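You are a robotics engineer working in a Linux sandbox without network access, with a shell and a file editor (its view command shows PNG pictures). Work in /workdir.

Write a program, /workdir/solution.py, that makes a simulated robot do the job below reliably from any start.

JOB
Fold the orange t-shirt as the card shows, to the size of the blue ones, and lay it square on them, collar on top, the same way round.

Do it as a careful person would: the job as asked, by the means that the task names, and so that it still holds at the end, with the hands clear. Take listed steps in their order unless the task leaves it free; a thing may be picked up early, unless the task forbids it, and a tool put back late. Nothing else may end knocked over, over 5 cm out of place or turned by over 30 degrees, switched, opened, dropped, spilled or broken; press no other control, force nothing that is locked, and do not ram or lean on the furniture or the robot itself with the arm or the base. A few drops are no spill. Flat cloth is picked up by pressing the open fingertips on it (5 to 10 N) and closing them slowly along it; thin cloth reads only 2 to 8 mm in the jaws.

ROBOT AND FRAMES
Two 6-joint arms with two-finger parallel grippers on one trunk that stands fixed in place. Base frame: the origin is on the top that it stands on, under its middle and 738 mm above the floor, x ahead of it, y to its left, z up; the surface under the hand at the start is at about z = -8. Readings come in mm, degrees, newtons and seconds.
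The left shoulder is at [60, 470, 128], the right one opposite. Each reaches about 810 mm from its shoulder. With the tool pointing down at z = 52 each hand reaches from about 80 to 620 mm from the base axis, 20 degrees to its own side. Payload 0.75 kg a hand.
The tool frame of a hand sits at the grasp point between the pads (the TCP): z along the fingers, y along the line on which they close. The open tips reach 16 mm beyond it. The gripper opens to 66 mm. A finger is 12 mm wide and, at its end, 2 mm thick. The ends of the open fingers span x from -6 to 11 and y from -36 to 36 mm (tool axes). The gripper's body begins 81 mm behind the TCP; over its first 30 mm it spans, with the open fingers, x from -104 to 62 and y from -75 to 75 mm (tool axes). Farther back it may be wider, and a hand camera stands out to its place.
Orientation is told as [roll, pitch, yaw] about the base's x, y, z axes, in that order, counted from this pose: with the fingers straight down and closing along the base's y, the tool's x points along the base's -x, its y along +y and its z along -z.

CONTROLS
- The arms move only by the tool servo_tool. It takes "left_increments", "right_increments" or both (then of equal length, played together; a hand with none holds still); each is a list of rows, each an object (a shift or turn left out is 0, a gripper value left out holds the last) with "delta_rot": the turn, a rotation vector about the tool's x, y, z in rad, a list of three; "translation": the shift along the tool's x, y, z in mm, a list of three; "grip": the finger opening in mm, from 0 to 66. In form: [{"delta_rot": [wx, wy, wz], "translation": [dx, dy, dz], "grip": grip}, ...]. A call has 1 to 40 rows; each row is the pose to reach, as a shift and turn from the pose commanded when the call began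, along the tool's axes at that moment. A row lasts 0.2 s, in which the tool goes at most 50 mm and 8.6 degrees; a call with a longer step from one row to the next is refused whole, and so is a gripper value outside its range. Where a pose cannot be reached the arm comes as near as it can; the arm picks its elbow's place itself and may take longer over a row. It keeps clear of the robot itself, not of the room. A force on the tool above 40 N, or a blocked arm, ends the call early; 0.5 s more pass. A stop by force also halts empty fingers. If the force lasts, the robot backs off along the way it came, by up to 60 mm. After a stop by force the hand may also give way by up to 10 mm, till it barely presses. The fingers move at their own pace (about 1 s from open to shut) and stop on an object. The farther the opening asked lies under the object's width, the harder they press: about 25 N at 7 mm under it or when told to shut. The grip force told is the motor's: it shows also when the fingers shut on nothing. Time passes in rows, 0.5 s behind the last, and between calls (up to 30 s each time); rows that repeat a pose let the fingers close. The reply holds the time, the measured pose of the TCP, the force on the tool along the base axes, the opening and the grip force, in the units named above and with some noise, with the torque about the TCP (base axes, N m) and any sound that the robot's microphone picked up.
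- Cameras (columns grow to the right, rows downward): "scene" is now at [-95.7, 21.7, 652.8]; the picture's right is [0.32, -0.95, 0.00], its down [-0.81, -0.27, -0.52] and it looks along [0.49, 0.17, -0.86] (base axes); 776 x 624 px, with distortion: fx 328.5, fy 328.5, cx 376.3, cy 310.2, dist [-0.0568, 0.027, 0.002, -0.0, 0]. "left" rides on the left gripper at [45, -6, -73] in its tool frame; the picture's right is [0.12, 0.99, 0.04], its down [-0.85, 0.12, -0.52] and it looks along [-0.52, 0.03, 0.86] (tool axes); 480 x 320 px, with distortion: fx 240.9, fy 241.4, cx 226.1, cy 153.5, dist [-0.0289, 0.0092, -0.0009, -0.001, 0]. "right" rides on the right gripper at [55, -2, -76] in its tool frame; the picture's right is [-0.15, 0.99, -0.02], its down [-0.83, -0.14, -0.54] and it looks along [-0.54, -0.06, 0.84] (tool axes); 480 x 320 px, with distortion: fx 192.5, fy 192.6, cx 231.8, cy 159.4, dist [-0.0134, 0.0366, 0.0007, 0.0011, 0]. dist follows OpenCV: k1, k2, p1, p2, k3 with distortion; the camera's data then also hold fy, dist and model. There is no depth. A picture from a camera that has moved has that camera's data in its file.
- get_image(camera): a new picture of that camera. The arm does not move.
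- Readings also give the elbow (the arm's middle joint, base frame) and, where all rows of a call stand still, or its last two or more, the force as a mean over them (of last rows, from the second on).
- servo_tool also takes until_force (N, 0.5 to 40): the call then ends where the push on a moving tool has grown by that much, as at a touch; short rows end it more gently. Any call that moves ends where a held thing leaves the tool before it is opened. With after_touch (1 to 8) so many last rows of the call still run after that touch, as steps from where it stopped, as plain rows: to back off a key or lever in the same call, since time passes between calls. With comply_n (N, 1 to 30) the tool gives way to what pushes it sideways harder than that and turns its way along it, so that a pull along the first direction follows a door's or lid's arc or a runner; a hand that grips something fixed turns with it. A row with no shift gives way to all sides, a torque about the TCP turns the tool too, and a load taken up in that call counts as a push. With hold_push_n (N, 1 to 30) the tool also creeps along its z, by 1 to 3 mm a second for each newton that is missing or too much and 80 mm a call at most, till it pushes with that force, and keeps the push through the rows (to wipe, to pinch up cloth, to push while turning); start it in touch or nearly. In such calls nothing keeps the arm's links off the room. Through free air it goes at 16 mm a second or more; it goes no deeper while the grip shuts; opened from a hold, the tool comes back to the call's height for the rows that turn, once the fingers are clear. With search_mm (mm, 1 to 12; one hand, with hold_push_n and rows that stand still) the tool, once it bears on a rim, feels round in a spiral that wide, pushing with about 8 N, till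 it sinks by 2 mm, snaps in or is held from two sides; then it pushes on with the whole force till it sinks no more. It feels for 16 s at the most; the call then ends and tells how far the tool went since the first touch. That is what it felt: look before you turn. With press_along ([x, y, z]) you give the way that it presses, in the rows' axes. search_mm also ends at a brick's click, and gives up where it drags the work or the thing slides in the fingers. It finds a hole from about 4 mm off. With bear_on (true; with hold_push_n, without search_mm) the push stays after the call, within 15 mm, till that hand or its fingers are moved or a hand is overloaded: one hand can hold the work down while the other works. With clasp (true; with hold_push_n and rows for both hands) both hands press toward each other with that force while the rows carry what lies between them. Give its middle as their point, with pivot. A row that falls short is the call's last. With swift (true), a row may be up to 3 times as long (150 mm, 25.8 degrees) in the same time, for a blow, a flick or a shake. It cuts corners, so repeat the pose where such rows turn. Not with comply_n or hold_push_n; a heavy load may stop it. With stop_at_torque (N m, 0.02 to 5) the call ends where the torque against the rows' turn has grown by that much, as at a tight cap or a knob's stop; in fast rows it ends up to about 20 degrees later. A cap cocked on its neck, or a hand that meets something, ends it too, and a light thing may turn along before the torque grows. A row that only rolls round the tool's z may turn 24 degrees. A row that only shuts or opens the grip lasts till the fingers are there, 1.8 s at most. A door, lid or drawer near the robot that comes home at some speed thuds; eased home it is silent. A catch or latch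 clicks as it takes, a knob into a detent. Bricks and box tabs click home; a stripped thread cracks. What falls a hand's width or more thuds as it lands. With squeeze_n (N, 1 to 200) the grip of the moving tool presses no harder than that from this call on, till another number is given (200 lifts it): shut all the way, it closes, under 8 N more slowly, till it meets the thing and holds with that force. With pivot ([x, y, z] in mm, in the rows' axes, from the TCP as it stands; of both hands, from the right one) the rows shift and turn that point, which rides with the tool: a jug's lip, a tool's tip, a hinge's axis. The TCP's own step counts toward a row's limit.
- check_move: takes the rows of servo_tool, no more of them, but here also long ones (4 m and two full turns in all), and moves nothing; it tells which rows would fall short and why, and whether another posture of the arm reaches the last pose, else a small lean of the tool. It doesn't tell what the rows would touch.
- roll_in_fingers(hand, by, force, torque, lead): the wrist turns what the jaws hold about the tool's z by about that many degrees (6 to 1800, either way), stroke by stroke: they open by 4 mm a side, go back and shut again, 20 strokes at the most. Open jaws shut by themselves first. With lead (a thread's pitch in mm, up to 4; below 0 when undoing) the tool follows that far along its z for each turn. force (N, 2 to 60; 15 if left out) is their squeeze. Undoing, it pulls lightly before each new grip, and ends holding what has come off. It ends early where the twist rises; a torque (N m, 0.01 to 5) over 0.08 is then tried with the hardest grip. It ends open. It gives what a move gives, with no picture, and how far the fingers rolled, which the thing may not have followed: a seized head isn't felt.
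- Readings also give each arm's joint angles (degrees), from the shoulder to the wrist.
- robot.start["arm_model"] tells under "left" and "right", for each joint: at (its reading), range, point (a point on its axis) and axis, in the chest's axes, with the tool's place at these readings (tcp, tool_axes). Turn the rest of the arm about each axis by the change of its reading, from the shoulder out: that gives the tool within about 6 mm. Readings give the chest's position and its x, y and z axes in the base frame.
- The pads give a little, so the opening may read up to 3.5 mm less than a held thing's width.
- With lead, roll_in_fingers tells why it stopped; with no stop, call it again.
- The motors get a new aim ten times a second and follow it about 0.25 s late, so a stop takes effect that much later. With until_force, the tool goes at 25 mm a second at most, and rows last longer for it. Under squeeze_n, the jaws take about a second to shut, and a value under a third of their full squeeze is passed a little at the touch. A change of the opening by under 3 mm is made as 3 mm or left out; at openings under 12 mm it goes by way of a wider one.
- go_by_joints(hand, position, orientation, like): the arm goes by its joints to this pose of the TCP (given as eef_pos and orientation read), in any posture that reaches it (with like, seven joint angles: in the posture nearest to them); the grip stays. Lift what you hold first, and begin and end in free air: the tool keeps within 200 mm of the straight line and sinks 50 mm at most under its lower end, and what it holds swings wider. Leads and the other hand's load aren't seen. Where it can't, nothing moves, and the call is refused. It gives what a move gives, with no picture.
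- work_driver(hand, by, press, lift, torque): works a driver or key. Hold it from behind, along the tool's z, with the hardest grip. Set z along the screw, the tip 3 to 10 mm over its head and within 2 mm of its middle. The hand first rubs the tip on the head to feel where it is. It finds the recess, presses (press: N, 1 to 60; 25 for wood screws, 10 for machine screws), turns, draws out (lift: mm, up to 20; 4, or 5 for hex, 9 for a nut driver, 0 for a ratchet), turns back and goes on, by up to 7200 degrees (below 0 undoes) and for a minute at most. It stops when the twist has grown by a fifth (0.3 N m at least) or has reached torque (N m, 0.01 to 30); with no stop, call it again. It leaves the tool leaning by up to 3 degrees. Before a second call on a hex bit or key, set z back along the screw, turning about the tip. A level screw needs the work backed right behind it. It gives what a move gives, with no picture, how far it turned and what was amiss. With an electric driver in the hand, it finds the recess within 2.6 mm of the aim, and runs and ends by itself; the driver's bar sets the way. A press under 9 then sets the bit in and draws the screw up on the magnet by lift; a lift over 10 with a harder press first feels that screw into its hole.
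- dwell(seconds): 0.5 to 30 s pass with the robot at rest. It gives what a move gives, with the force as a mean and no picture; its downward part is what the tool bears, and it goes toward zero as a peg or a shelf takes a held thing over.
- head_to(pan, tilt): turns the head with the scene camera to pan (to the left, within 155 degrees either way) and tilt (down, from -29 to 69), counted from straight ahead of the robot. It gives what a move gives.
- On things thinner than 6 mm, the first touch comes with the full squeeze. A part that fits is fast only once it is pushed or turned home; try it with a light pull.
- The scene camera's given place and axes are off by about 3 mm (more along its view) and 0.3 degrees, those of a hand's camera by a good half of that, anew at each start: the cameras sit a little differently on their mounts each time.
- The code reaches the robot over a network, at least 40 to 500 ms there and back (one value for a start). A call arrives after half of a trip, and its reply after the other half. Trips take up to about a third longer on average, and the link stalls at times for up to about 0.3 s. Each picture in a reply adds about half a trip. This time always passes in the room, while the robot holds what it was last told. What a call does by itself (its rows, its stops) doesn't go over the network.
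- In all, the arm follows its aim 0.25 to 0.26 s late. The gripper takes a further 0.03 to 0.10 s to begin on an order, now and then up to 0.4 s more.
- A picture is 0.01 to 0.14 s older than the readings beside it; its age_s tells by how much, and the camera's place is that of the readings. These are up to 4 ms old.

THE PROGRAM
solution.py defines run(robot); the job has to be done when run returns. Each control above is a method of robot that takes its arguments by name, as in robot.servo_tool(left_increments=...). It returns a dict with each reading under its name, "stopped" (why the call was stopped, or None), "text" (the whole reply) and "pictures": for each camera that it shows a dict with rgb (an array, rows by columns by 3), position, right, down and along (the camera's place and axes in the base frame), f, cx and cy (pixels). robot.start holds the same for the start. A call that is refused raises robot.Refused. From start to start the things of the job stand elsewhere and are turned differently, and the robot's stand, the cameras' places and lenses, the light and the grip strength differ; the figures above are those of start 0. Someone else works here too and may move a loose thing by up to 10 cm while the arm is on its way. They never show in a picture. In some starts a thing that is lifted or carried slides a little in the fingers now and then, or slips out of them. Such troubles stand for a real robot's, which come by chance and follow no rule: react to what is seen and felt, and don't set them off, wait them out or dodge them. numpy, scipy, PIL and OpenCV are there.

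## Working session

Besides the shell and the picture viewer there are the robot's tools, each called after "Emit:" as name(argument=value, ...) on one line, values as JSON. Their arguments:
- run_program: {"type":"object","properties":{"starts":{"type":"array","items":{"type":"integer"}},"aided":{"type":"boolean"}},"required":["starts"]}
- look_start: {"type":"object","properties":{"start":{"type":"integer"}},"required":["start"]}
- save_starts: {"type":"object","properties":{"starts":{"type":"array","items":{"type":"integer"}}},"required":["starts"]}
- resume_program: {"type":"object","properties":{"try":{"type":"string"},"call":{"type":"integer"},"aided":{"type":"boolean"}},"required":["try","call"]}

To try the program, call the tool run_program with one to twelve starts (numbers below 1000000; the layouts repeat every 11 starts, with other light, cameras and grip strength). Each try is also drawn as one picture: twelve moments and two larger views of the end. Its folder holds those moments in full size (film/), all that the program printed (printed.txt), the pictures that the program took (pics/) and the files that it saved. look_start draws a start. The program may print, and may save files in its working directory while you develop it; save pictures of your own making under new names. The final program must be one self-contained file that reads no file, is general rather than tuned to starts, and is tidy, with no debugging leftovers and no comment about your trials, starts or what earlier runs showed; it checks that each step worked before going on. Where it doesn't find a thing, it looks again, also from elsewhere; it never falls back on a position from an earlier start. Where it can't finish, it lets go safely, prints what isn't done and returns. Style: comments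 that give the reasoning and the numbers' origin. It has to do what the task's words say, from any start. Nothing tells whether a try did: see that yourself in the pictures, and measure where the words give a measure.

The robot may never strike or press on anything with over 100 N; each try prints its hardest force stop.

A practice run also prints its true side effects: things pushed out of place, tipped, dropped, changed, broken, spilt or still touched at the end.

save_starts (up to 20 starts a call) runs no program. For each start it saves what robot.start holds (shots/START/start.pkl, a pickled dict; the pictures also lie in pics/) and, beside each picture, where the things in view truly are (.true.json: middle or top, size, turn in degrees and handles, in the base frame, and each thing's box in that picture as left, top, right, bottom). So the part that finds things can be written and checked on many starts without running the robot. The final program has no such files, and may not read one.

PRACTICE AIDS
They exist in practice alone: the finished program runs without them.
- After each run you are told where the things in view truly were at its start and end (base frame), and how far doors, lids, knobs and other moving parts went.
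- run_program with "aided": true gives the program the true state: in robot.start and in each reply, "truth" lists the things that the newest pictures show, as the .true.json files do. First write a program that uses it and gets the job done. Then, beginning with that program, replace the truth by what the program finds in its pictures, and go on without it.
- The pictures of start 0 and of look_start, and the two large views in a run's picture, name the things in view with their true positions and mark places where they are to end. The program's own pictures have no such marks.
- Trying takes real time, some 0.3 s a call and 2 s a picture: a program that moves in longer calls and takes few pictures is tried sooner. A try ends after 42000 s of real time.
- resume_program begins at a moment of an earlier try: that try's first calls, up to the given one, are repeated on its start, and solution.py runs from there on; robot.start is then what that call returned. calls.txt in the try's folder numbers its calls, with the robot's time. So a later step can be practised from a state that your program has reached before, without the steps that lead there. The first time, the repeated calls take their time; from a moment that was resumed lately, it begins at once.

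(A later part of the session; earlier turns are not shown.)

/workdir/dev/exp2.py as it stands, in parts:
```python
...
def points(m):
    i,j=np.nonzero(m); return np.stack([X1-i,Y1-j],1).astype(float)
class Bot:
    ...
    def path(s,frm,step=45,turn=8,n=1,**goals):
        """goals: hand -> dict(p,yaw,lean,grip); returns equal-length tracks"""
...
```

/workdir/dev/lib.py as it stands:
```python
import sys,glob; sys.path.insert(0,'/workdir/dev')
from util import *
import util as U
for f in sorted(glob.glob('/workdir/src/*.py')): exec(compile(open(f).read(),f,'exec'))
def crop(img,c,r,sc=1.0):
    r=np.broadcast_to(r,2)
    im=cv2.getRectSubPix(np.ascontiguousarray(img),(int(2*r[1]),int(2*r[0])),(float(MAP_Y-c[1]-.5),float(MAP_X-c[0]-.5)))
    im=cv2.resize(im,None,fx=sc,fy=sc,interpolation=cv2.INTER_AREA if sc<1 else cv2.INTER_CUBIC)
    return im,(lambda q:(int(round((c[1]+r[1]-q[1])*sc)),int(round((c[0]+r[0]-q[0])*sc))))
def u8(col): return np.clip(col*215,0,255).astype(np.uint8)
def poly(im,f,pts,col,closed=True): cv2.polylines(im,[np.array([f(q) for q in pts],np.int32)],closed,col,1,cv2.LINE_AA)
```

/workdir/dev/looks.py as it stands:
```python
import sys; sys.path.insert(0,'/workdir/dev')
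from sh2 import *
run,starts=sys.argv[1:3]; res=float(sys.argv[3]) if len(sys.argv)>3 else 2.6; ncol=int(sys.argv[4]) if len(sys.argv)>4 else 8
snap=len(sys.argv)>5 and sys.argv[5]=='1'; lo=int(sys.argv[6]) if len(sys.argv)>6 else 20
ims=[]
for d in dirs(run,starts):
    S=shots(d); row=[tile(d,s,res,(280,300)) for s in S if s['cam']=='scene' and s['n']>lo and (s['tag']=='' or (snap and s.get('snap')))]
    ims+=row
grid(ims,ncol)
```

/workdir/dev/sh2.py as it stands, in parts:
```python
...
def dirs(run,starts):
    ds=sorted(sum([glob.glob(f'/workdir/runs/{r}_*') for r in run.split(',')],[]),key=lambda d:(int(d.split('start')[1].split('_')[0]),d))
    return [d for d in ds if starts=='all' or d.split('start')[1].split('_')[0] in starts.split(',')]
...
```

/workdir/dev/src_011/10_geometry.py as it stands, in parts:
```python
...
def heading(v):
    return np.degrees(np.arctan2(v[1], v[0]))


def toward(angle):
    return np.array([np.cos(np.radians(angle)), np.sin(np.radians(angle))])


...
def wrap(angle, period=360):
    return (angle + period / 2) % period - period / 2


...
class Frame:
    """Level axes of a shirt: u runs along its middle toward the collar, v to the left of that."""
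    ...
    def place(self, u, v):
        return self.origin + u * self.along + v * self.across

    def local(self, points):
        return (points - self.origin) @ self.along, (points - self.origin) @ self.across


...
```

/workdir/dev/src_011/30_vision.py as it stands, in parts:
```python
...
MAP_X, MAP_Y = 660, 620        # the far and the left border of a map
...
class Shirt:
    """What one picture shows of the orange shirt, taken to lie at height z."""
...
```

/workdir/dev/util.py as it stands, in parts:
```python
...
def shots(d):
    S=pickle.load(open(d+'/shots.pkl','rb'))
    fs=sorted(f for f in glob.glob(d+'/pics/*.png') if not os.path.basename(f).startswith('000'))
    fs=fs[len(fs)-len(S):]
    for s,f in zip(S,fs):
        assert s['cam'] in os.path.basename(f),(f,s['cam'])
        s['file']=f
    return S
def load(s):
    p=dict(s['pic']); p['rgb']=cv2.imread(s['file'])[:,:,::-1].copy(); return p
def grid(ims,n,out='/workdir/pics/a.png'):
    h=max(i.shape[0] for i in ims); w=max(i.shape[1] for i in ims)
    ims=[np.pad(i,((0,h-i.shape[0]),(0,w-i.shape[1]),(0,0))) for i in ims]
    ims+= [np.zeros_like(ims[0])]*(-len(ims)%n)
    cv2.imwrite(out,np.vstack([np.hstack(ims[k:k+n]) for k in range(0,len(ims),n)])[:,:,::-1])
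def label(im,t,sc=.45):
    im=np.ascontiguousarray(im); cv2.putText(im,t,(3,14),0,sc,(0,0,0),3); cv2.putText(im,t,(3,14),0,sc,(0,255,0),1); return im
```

View /workdir/pics/a.png

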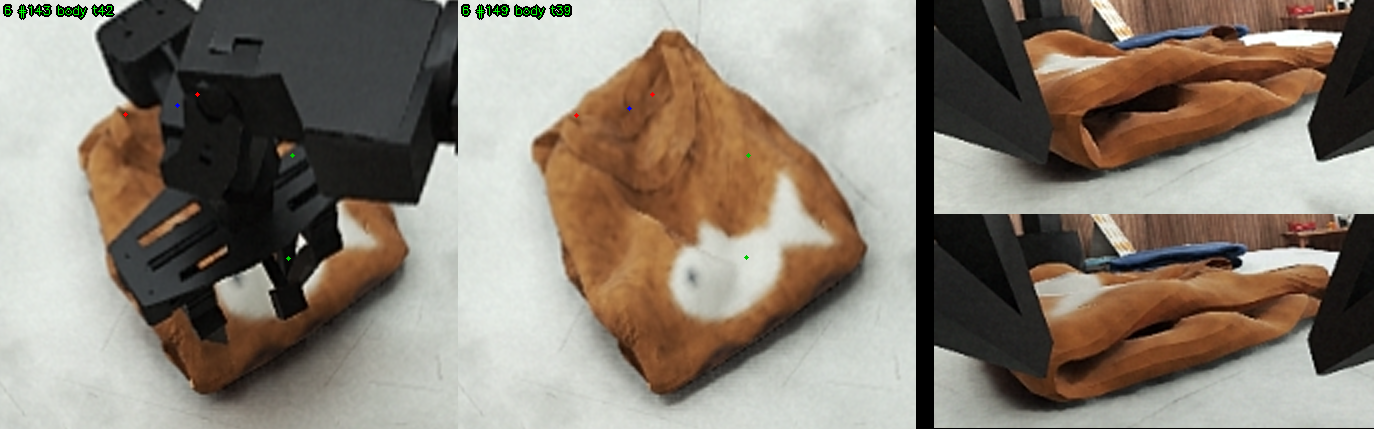

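```bash
cd /workdir && python3 dev/looks.py 011 0,1,2,3,4,5 2.6 8
```

```text
(no output)
```

View /workdir/pics/a.png

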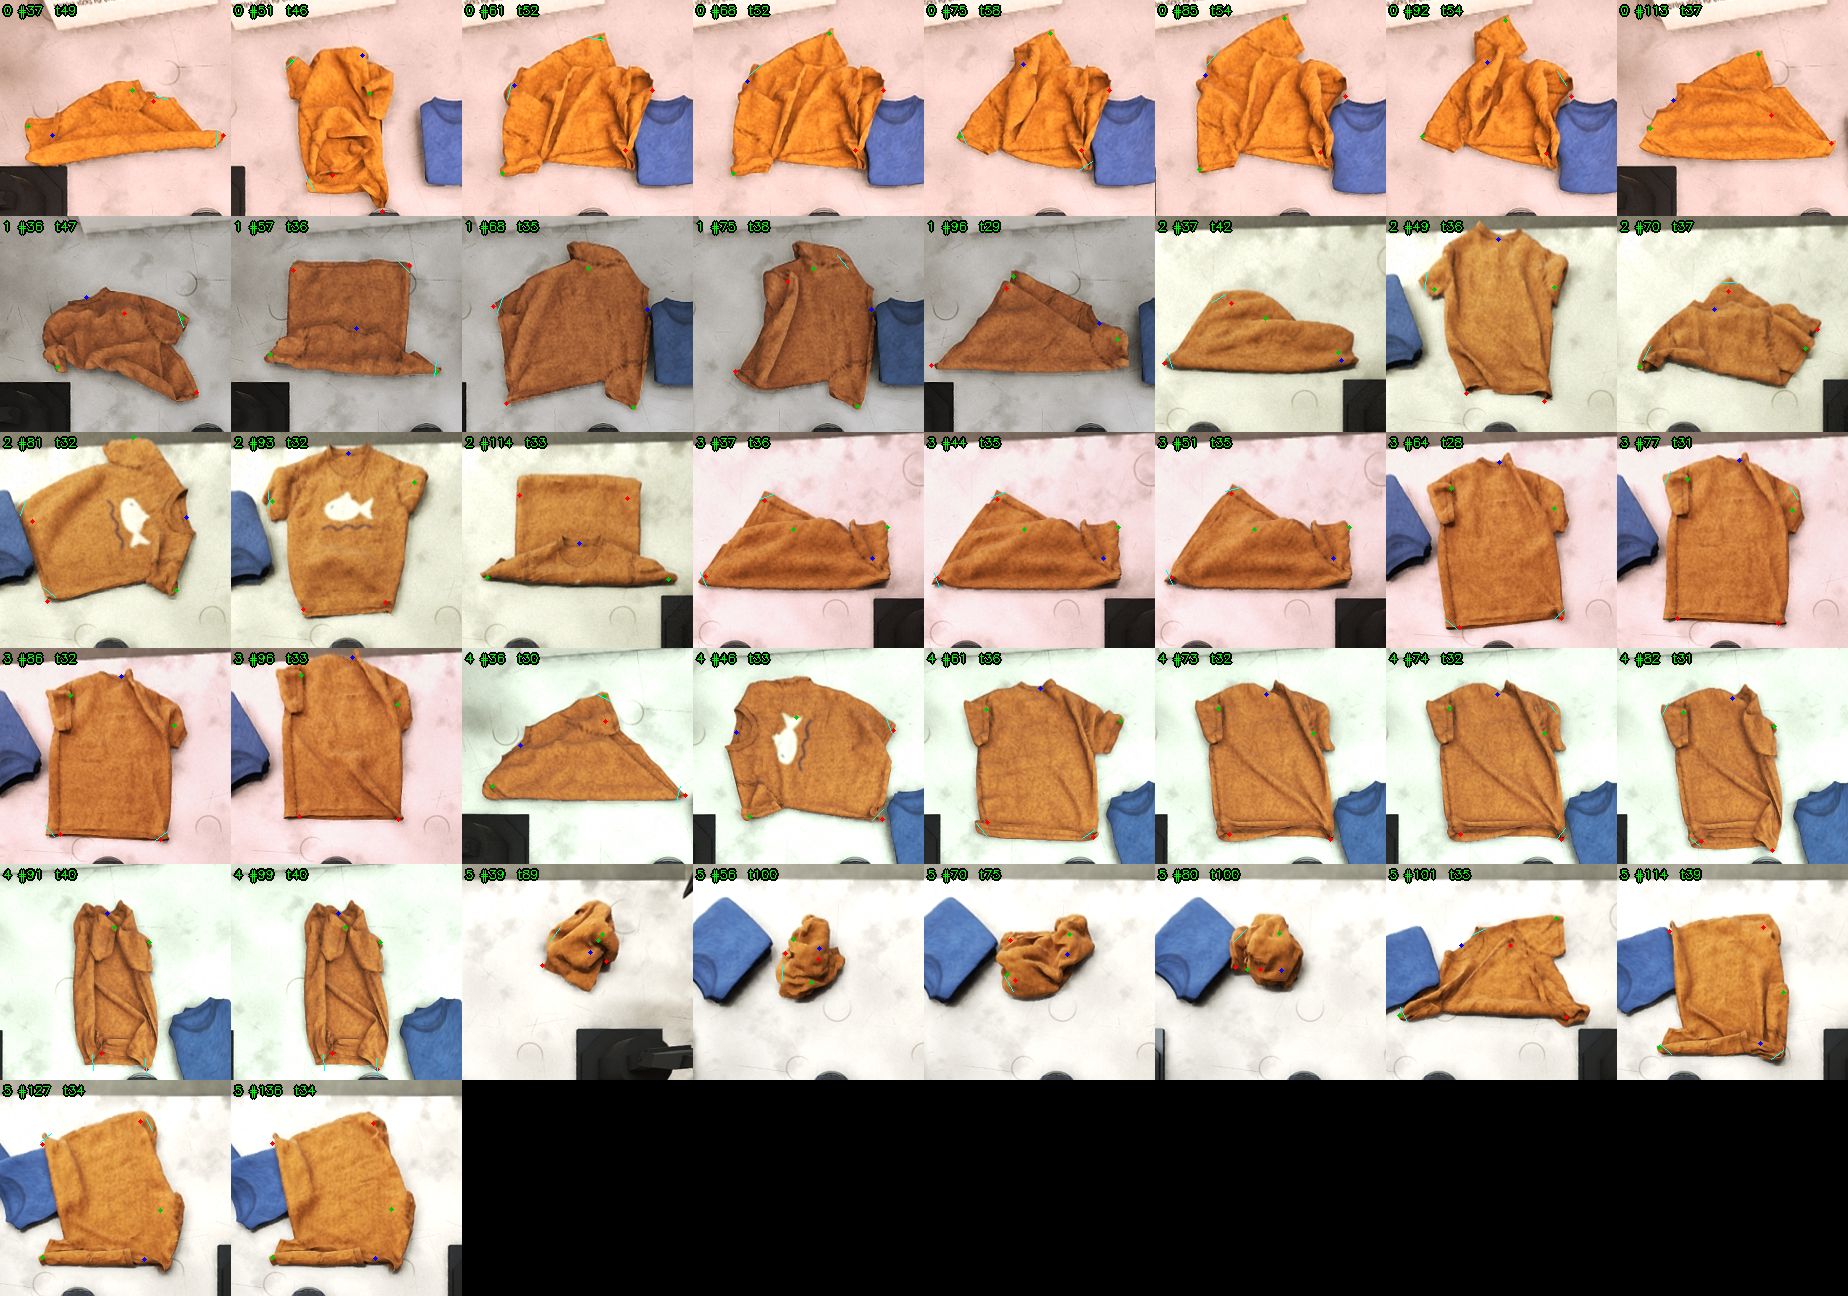

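```bash
cd /workdir && python3 dev/looks.py 011 6,7,8,9,10,17 2.6 8
```

```text
(no output)
```

View /workdir/pics/a.png

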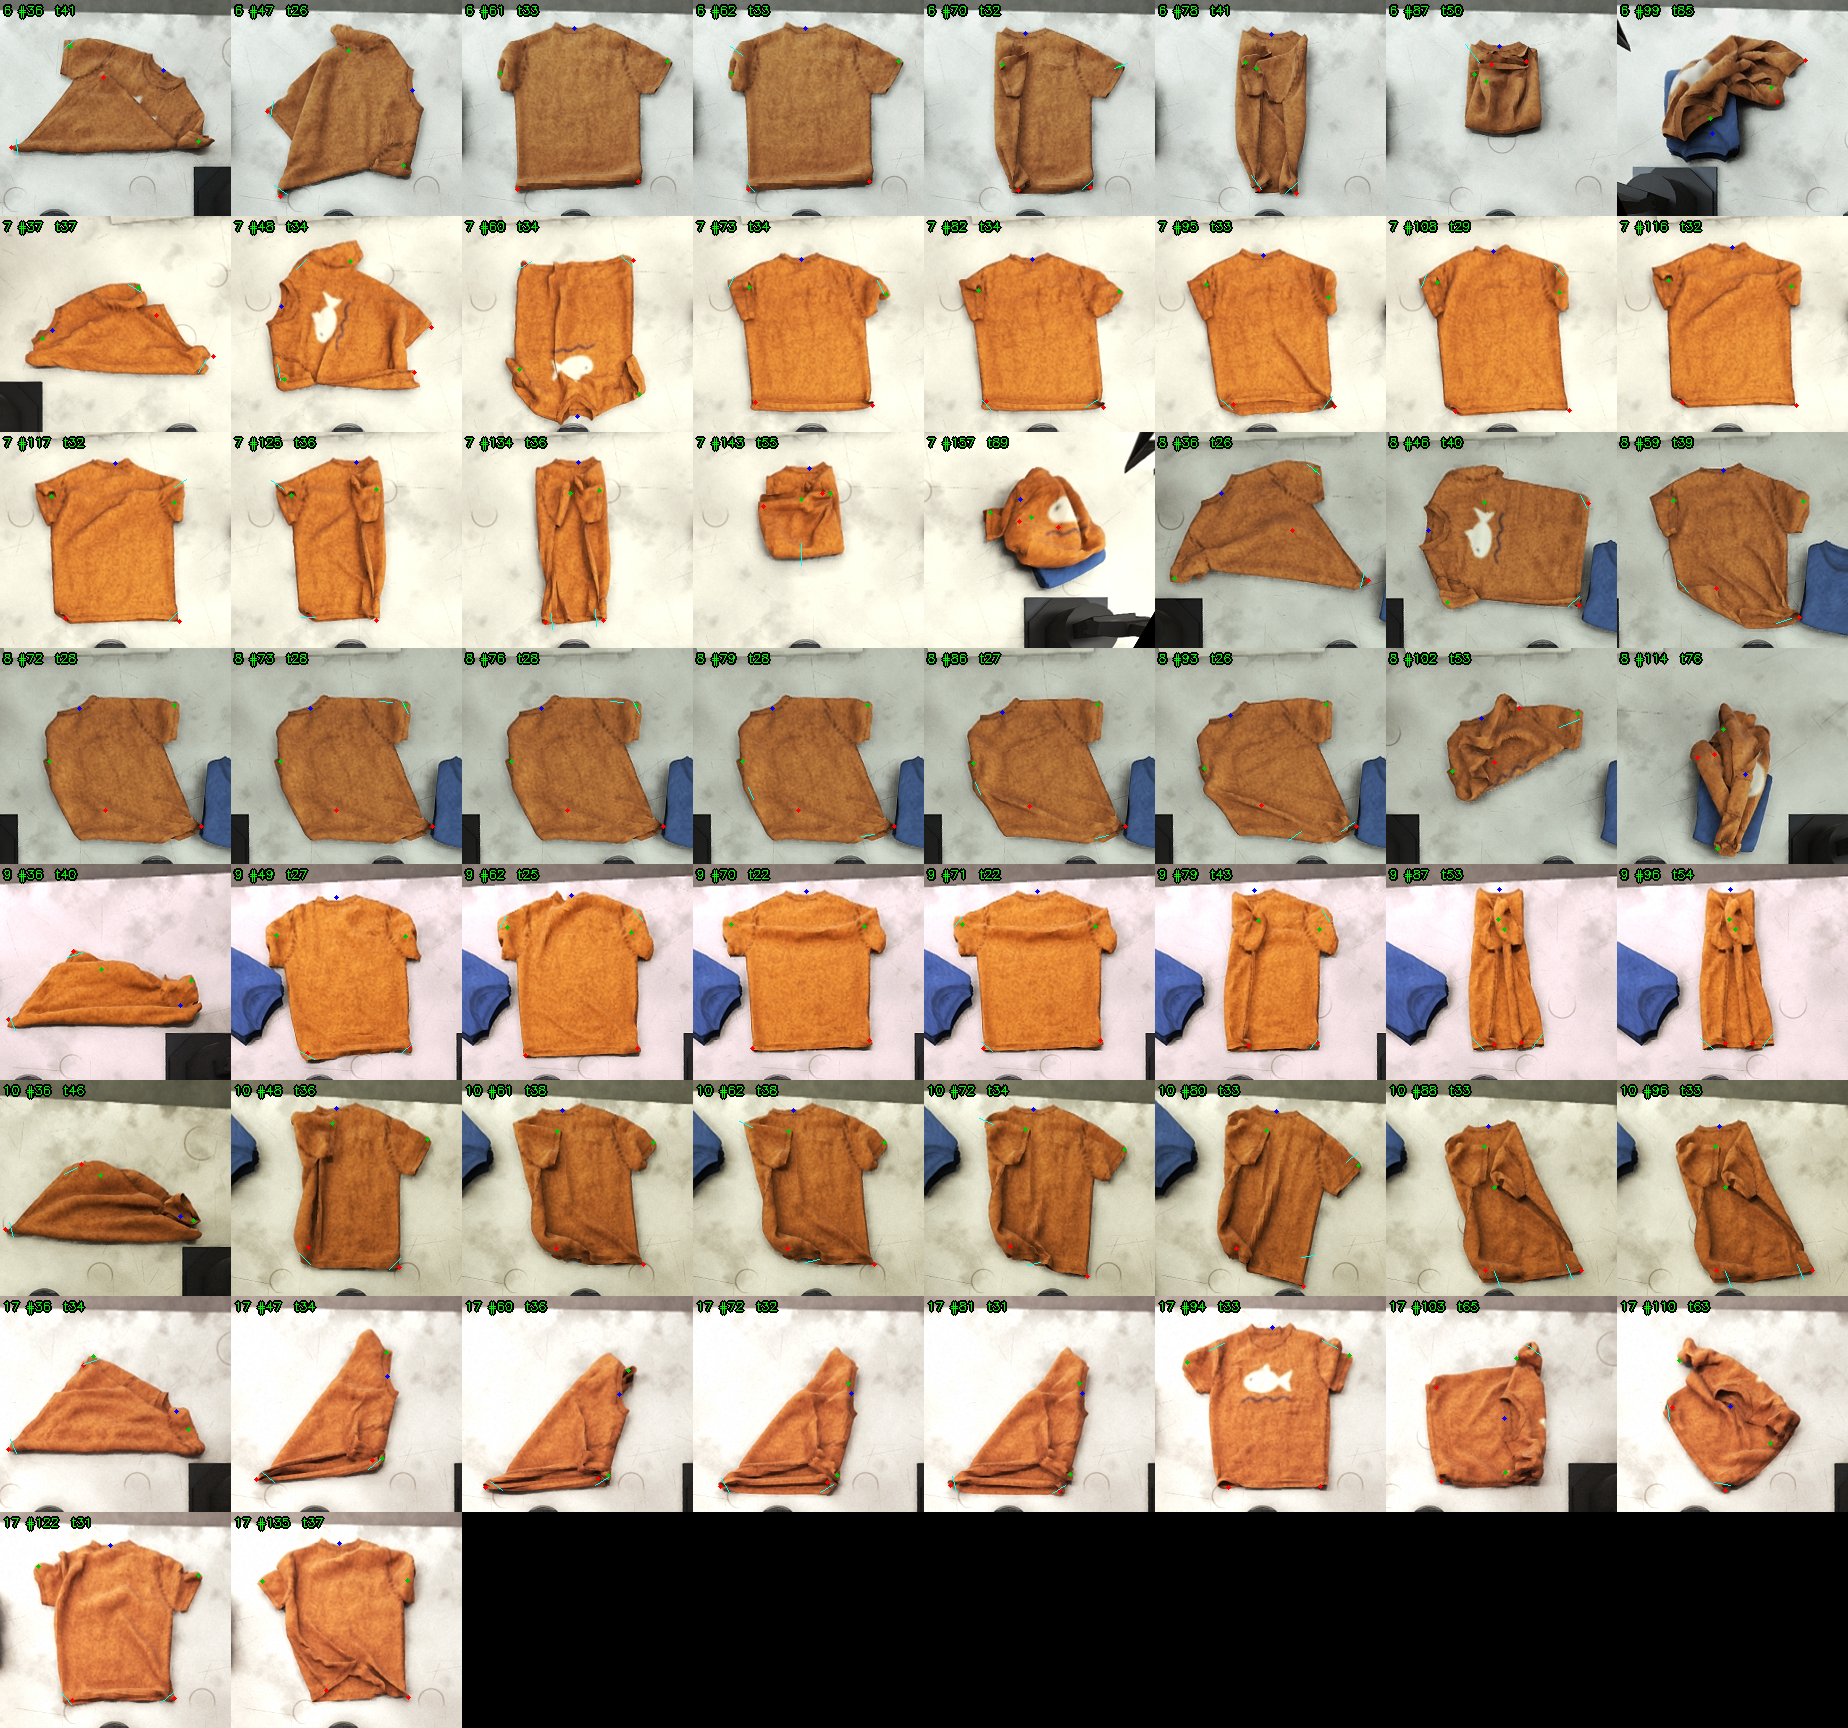

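```bash
cd /workdir && python3 dev/looks.py 010 all 3.2 10; ls runs | cut -c1-3 | uniq -c; sed -n '/def fold_side/,/def end_grips/p' dev/src_011/60_folding.py | head -40
```

```text
      1 002
      1 003
      6 004
      4 005
     12 006
      1 007
      1 008
     12 009
     12 010
     12 011
      1 012
      1 013
      1 014
      1 015
      1 016
      1 017
      1 018
      1 019
      1 020
      1 021
      1 022
      1 023
      1 024
     12 moc
    def fold_side(self, shirt, spread, side):
        """Folds one side in by its sleeve and its corner of the hem; the edge stays taut between the hands."""
        arms, inward = self.arms, -side * spread.across
        corner, sleeve = shirt.farthest(-inward - spread.along), shirt.farthest(0.6 * spread.along - inward)
        sleeve_hand = "left" if side > 0 else "right"
        hem_hand = OTHER[sleeve_hand]
        plain = {sleeve_hand: corner_grip(shirt, sleeve, 11, 34), hem_hand: corner_grip(shirt, corner, 11, 34)}
        grips = dict(plain)
        if self.side_grip:
            u, v = spread.local(shirt.points)
            grips = {sleeve_hand: edge_grip(sleeve, -shirt.pointing(sleeve), 22),
                     hem_hand: edge_grip(spread.place(14, side * border(u, side * v, 12, 16)[0]), inward, 20)}
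            for hand in HANDS:
                if not postures(hand, at(grips[hand].point, self.table), grips[hand].closing, 15):
                    grips[hand] = plain[hand]
        shifts = self.pinch(shirt, grips, slack=60, lift=14)
        # The first fold is also the chance to draw the shirt to where both hands reach its other side.
        drag = -inward * (np.clip(abs(spread.origin[1]) - 50, 0, 60) if side != self.side else 0)
        half = (self.pile.width - 5) / 2
        hinges, radii = {}, {}
        for hand, grip in grips.items():
            radii[hand] = side * spread.local(grip.point)[1] - half
            hinges[hand] = grip.point + shifts[hand] + drag + radii[hand] * inward
        log('fold', drag, *radii.values(), [g.scoop for g in grips.values()])  #DEV

        def leg(across, up, rest):
            return {**apart({hand: self.carried(hand, at(
                hinges[hand] + inward * (across * radii[hand] - max(across, 0) * (14 if grips[hand].scoop else 24)),
                self.floor[hand] + up * radii[hand] + rest + (5 if hand == sleeve_hand else 0))) for hand in HANDS}), "step": 32}

        first = [leg(-0.85, 0, 62)] if drag.any() else []
        arms.go(*first, leg(-0.6, 0.55, 20), leg(0, 0.75, 18), leg(0.7, 0.3, 24), leg(1, 0, 17))
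        self.check_hold(HANDS)
        self.let_go(HANDS, away={hand: 12 * inward for hand in HANDS}, opening=24)
        spread.origin = spread.origin + drag

    def fold_hem_up(self, shirt, spread):
        arms, strip = self.arms, Oblong(shirt.points, spread.along)
        log('strip', strip.width, strip.length, heading(strip.along))  #DEV
        u, v = strip.local(shirt.points)
```

View /workdir/pics/a.png

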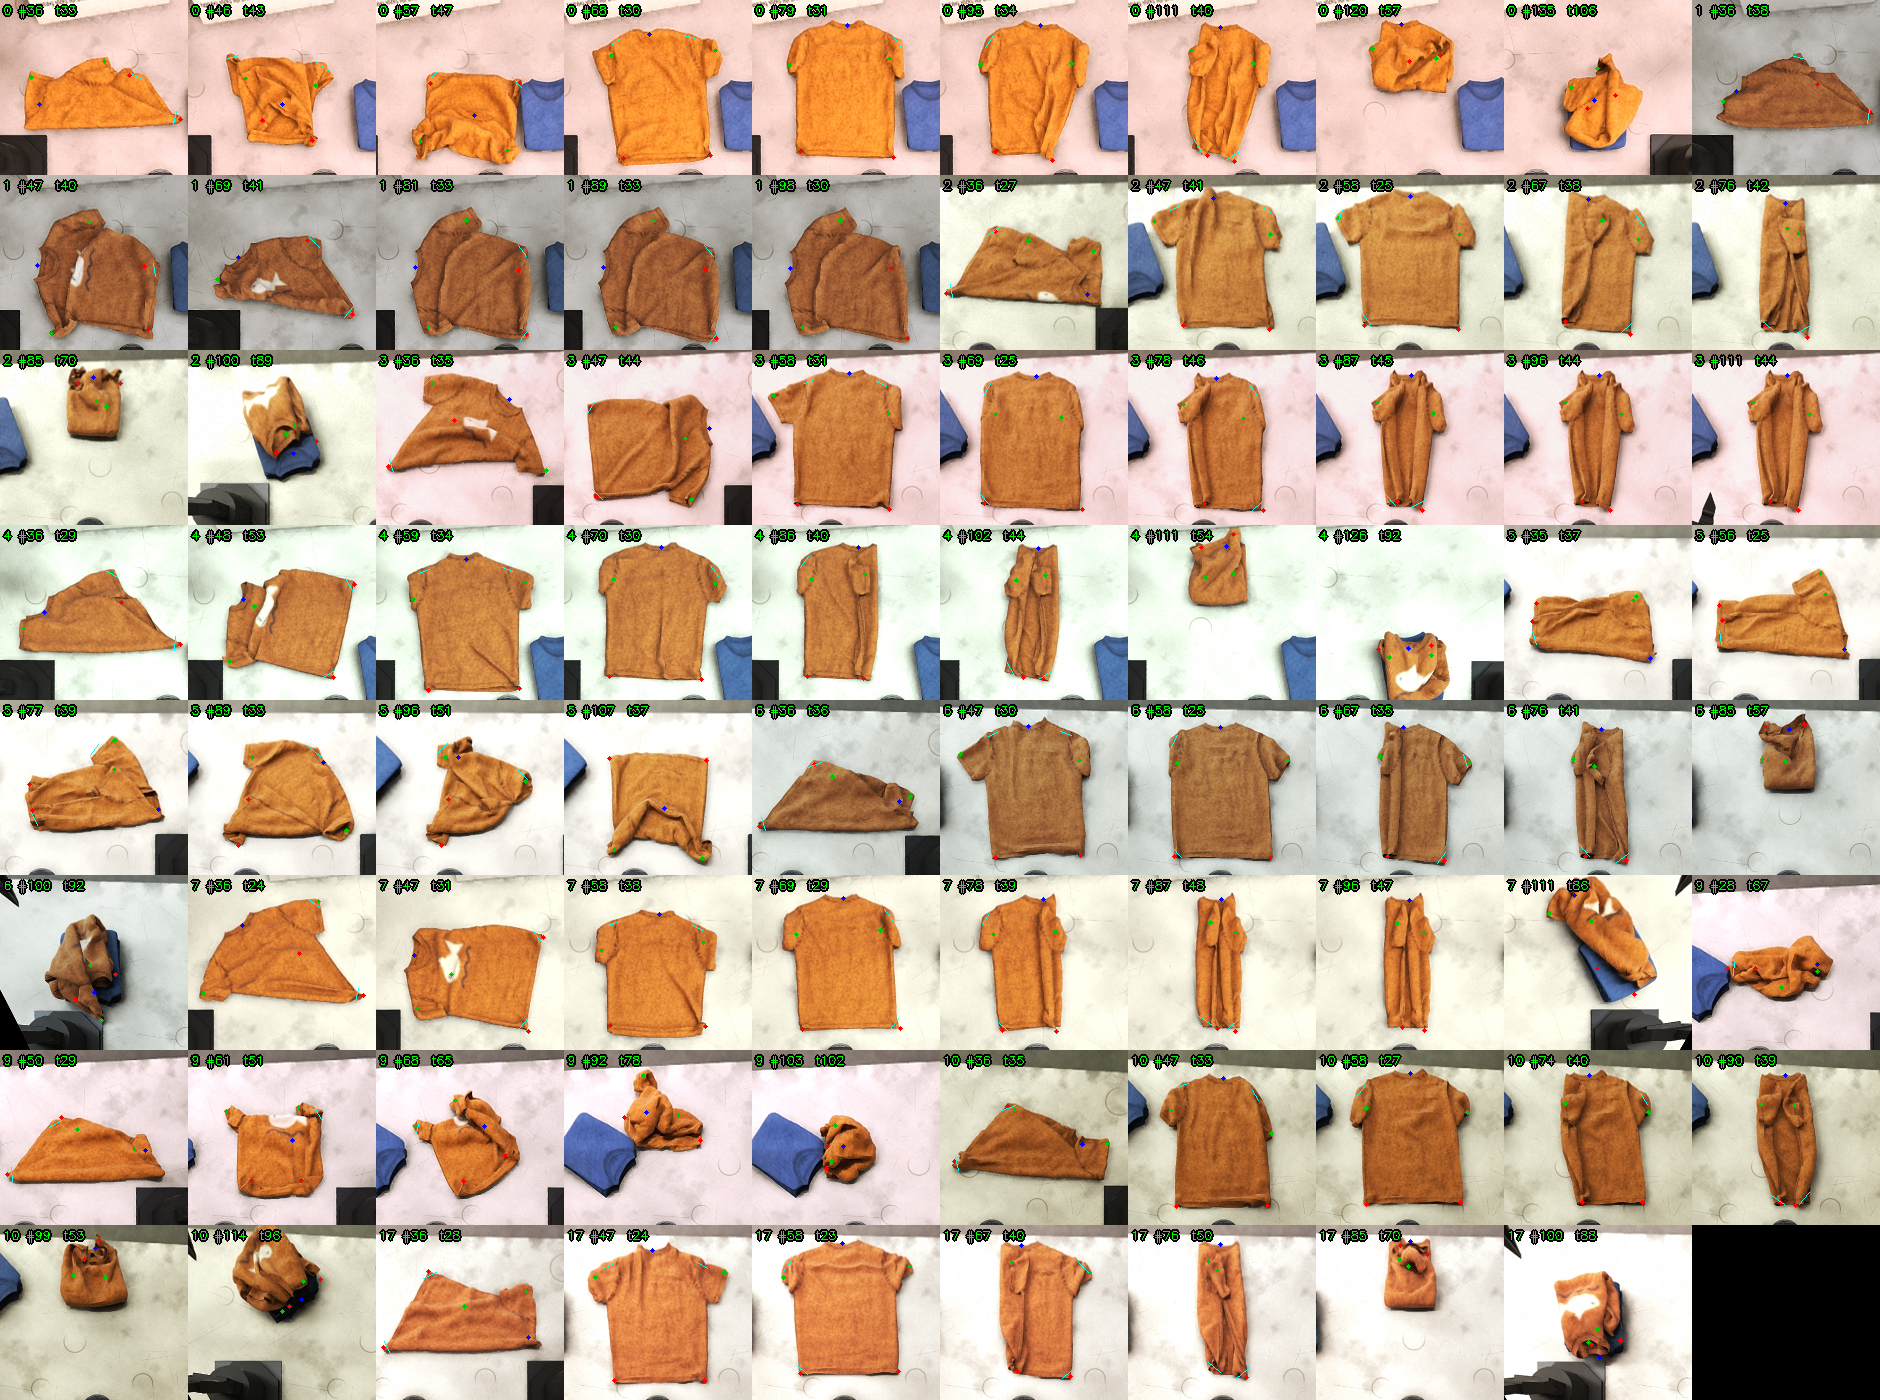

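```bash
cd /workdir && cat > dev/data.py <<'EOF'
import sys; sys.path.insert(0,'/workdir/dev')
from lib import *
from sh2 import dirs
def looks(runs, lo=20, tags=('',)):
    out=[]
    for r in runs.split(','):
        for d in dirs(r,'all'):
            if not os.path.exists(d+'/shots.pkl'): continue
            last=None
            for s in shots(d):
                if s['cam']=='scene' and s['n']>lo and s['tag'] in tags and not s.get('snap'):
                    key=np.array(s['T']['own_corners']) if s.get('T') else None
                    if key is not None and last is not None and abs(key-last).max()<12: continue
                    last=key; s['name']=f"{r[1:]}:{d.split('start')[1]}#{s['n']}"; out.append(s)
    return out
EOF
cat > dev/fit1.py <<'EOF'
from data import *
import time
HALF = np.array([(0, 150), (255, 147), (250, 190), (335, 228), (395, 135), (430, 52), (421, 0)], float)
PATTERN = np.vstack([HALF, HALF[-2::-1] * [1, -1]])
def table():
    inside=np.zeros((260,260),np.uint8); cv2.fillPoly(inside,[np.round((PATTERN[:,::-1]-[0,215])/4+130).astype(np.int32)],1)
    d=4*np.where(inside,.5-ndimage.distance_transform_edt(inside),ndimage.distance_transform_edt(1-inside)-.5)+2
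    n=heading(np.gradient(ndimage.gaussian_filter(d,1.5)))
    al=np.exp(-(wrap(n[...,None]-np.arange(72)*5)/22)**2)
    return (np.exp(-(d/np.where(d<0,16,9))**2)[...,None]*al-np.clip((d-6)/12,0,4)[...,None]).astype(np.float32)
TB=table()
def outline(sh):
    c=max(cv2.findContours(sh.mask.astype(np.uint8),cv2.RETR_EXTERNAL,cv2.CHAIN_APPROX_NONE)[0],key=len)[:,0].astype(float)
    c=ndimage.gaussian_filter1d([MAP_X,MAP_Y]-c[:,::-1],4,axis=0,mode='wrap')
    t=np.roll(c,-1,0)-c; L=np.cumsum(np.linalg.norm(t,axis=1)); k=np.searchsorted(L,np.arange(0,L[-1],10))
    return c[k],heading(t[k].T)-90
def fit(sh):
    P,N=outline(sh); mid=sh.points.mean(0); res=[]
    sh_=np.stack(np.meshgrid(np.arange(-24,25,2),np.arange(-24,25,2)),-1).reshape(-1,2)
    for a in range(0,360,5):
        uv=np.round(np.column_stack(Frame(mid,toward(a)).local(P))/4).astype(int)+130
        i=np.clip(uv[None]+sh_[:,None],0,259)
        sc=TB[i[...,0],i[...,1],np.round((N-a)/5).astype(int)%72].sum(1); k=sc.argmax()
        res.append((sc[k],a,Frame(Frame(mid,toward(a)).place(*(-4*sh_[k]-[215,0])),toward(a))))
    res.sort(key=lambda r:-r[0]); sec=[r for r in res if abs(wrap(r[1]-res[0][1]))>40][0]
    return res[0],sec
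if __name__=='__main__':
    ims=[]; t=time.time()
    for s in looks(sys.argv[1]):
        sh=Shirt(load(s),s['z']+4)
        if not int(sys.argv[2])*1000<=sh.area<int(sys.argv[3])*1000: continue
        (sc,a,F),sec=fit(sh)
        im,f=crop(u8(sh.colours),sh.points.mean(0),290,.33)
        poly(im,f,[F.place(*q) for q in PATTERN],(0,0,255))
        for q in s['T']['own_corners'][:2]: cv2.circle(im,f(q),2,(255,0,0),-1)
        im=label(im,f"{s['name']} {sh.area//1000} {sc:.0f}/{sec[0]:.0f}",.42); ims.append((sc,im))
    ims.sort(key=lambda x:-x[0]); grid([i for _,i in ims],10); print(len(ims),time.time()-t)
EOF
cd dev && python3 fit1.py 010,011 78 200
```

```text
102 23.20077347755432
```

View /workdir/pics/a.png

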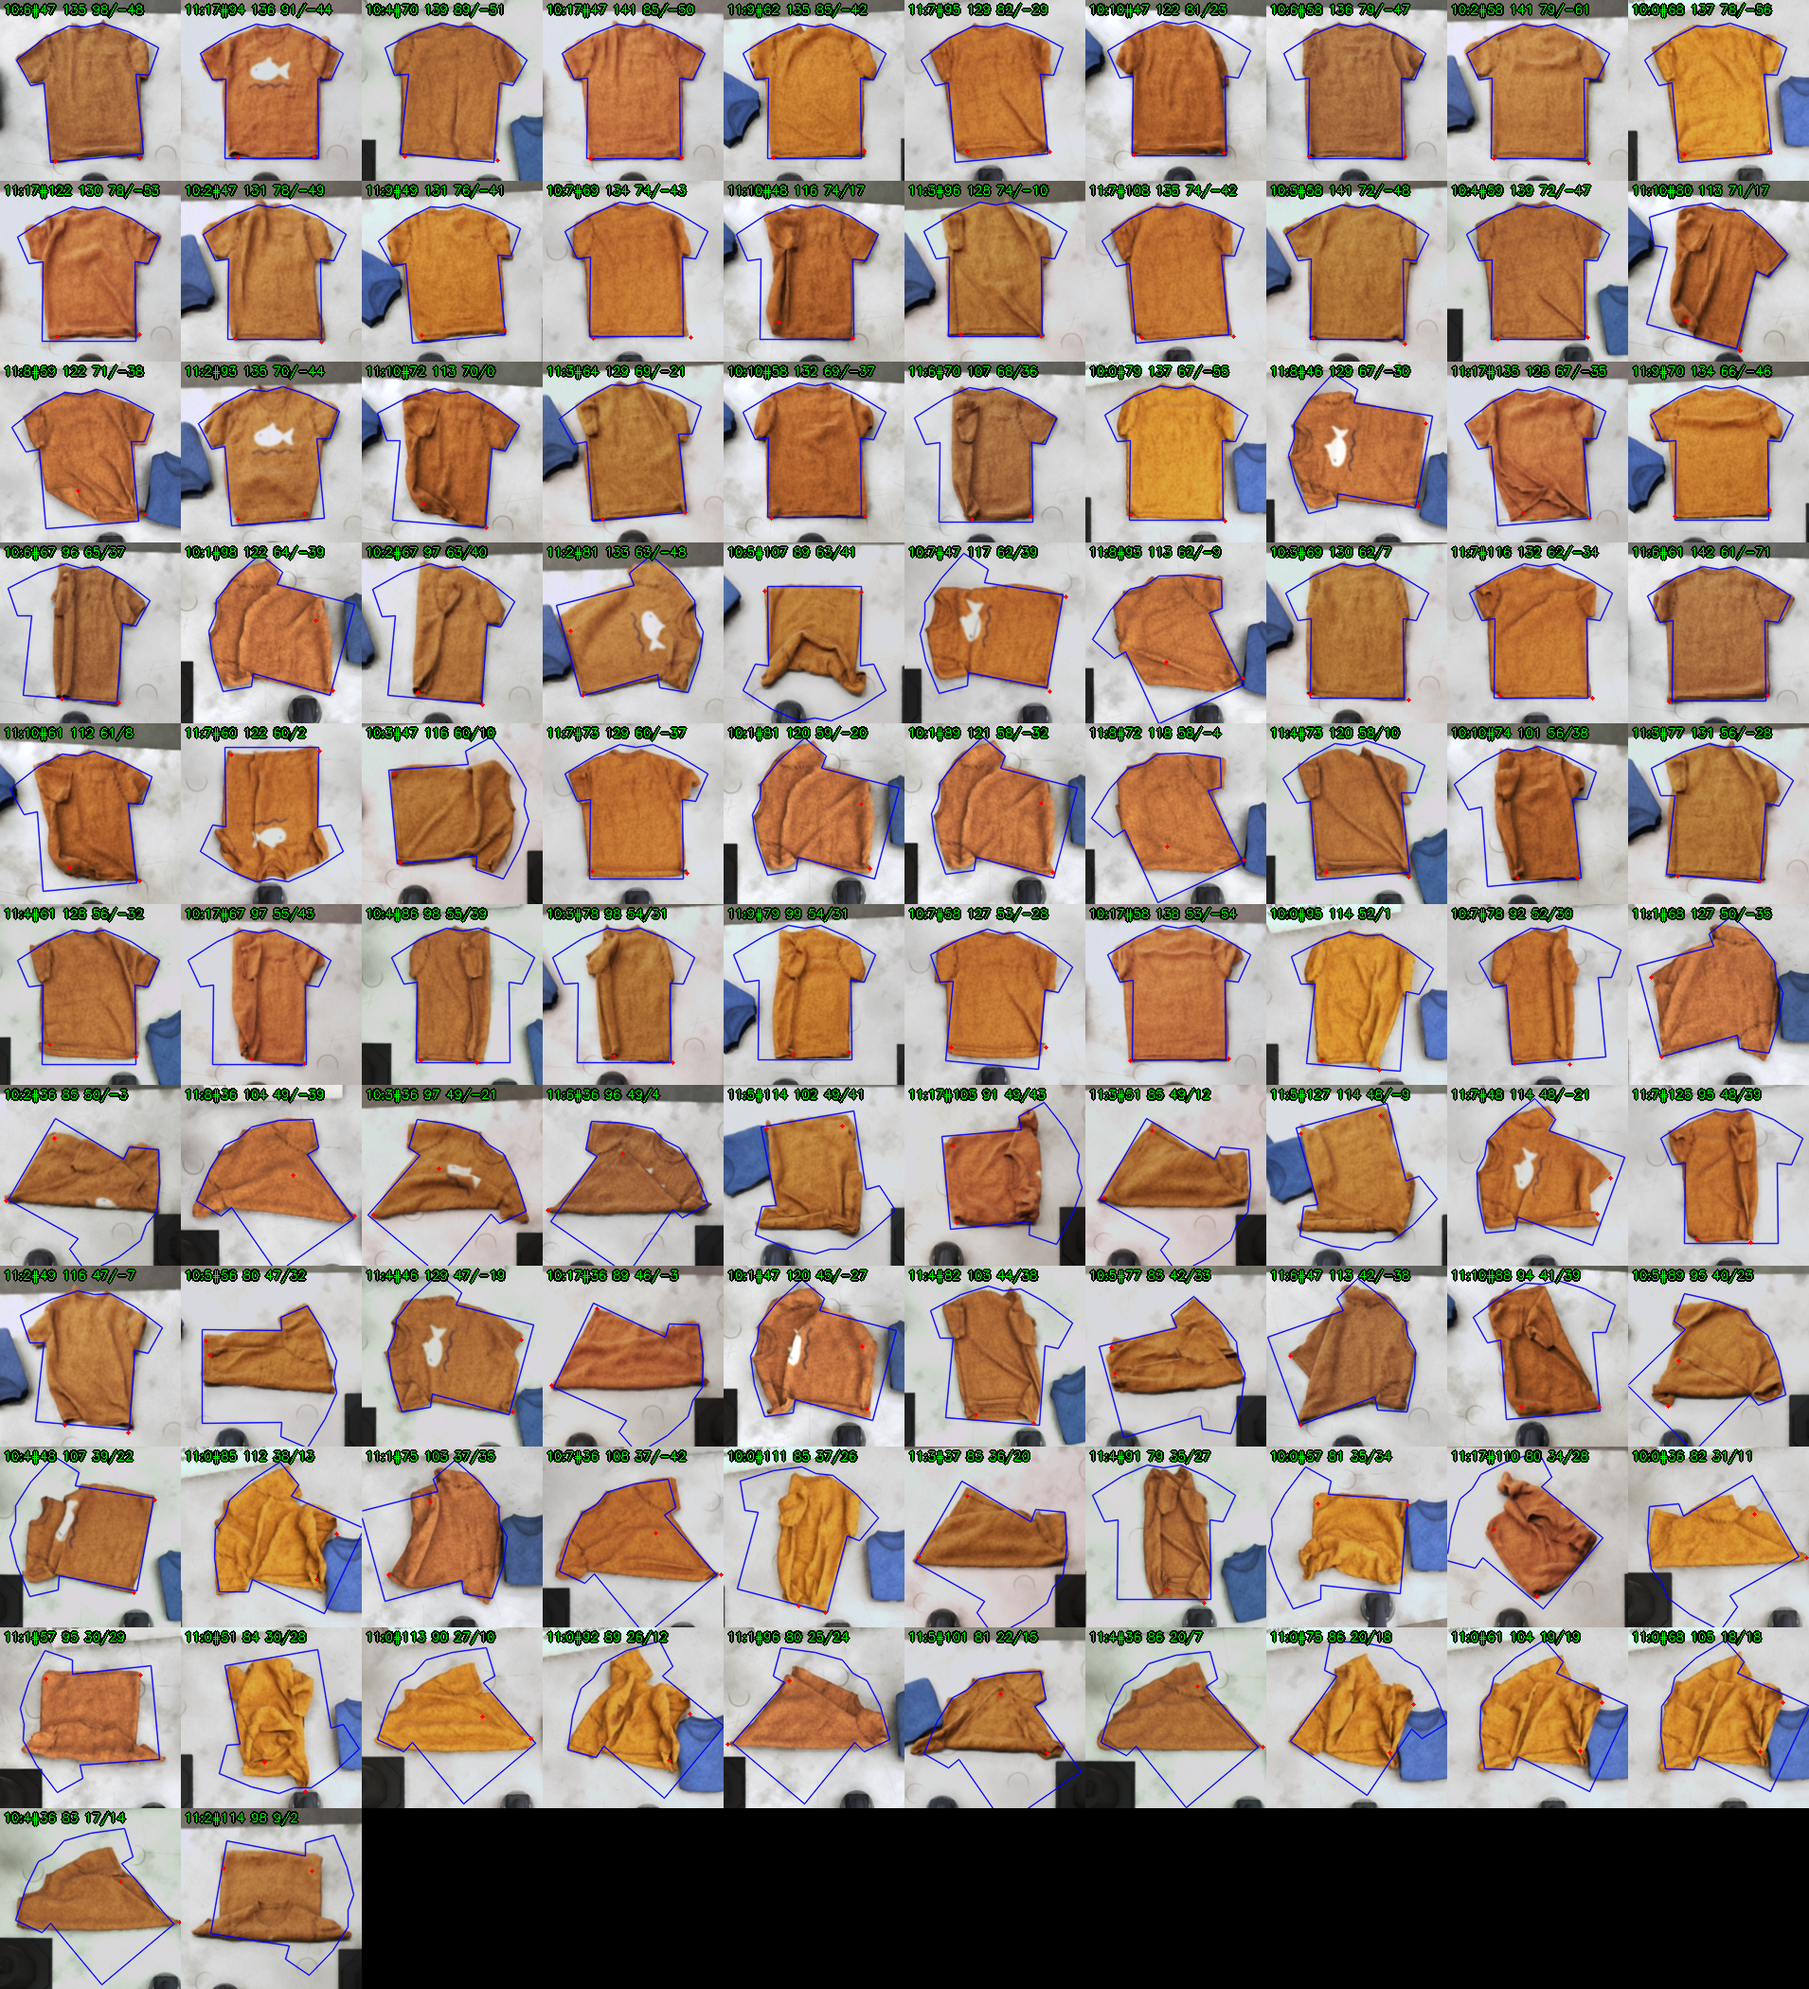

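```bash
cd /workdir && cat runs/0{09,10,11,12,13,14,15,16,17,18}_*/log.txt | grep -h "TEXT\|REFUSED" | sed 's/[0-9.-]\+/N/g' | cut -c1-330 | sort | uniq -c | sort -rn | head -30; python3 - <<'EOF'
import pickle,glob,numpy as np
for d in sorted(glob.glob('/workdir/runs/0*')):
    try: S=pickle.load(open(d+'/shots.pkl','rb'))
    except Exception: continue
    c=[(s.get('n'),s['B']['centre']) for s in S if s.get('B')]
    j=[(b[0],np.subtract(b[1],a[1]).tolist()) for a,b in zip(c,c[1:]) if np.linalg.norm(np.subtract(b[1],a[1]))>8]
    if j: print(d[-12:],j)
EOF
```

```text
      6    TEXT ['stopped in row N (right hand): the force on the tool passed its limit at N N (the readings are from after the stop); the commanded pose is now the measured one']
      6    TEXT ["left hand out of reach, approached as far as the arm can: row N (row N: the arm would meet the robot's body; short by N mm and N degrees)"]
      5    TEXT ["right hand out of reach, approached as far as the arm can: row N (row N: the arm would meet the robot's body; short by N mm and N degrees)"]
      4    TEXT ['stopped in row N (right hand): the held thing left the tool; the commanded pose is now the measured one']
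      4    TEXT ['left hand out of reach, approached as far as the arm can: row N (row N: the arm is stretched; short by N mm and N degrees)']
      2    TEXT ['stopped in row N (right hand): the force on the tool passed its limit at N N (the readings are from after the stop) (hand on the other arm); the commanded pose is now the measured one']
      2    TEXT ['stopped in row N (left hand): the held thing left the tool; the commanded pose is now the measured one']
      2    TEXT ['left hand out of reach, approached as far as the arm can: row N (row N: joint N at its end (N is at the shoulder); short by N mm and N degrees)']
      1    TEXT ["stopped in row N (right hand): the arm was blocked (arm near the robot's body); the commanded pose is now the measured one"]
      1    TEXT ["left hand out of reach, approached as far as the arm can: row N (row N: the arm would meet the robot's body; short by N mm and N degrees)", 'stopped in row N (right hand): the force on the tool passed its limit at N N (the readings are from after the stop); the commanded pose is now the measured one']
s/009_start0 [(38, [-23.0, 11.0, -1.0])]
s/009_start4 [(38, [-10.0, 3.0, -1.0])]
/010_start10 [(71, [-9.0, 0.0, -20.0]), (74, [9.0, 0.0, 20.0])]
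s/011_start0 [(85, [-18.0, 11.0, -2.0])]
s/011_start2 [(89, [11.0, -12.0, -2.0])]
s/011_start4 [(46, [-10.0, -9.0, 0.0]), (56, [1.0, 11.0, -1.0])]
s/011_start5 [(85, [-49.0, -159.0, 122.0]), (91, [37.0, -88.0, -140.0]), (101, [-33.0, 84.0, 4.0])]
s/021_start6 [(127, [0.0, 9.0, 2.0]), (130, [1.0, -8.0, -4.0])]
s/022_start6 [(125, [5.0, -124.0, -1.0])]
s/023_start6 [(137, [3.0, 117.0, 0.0])]cat: 'runs/012_*/log.txt': No such file or directory
cat: 'runs/013_*/log.txt': No such file or directory
```

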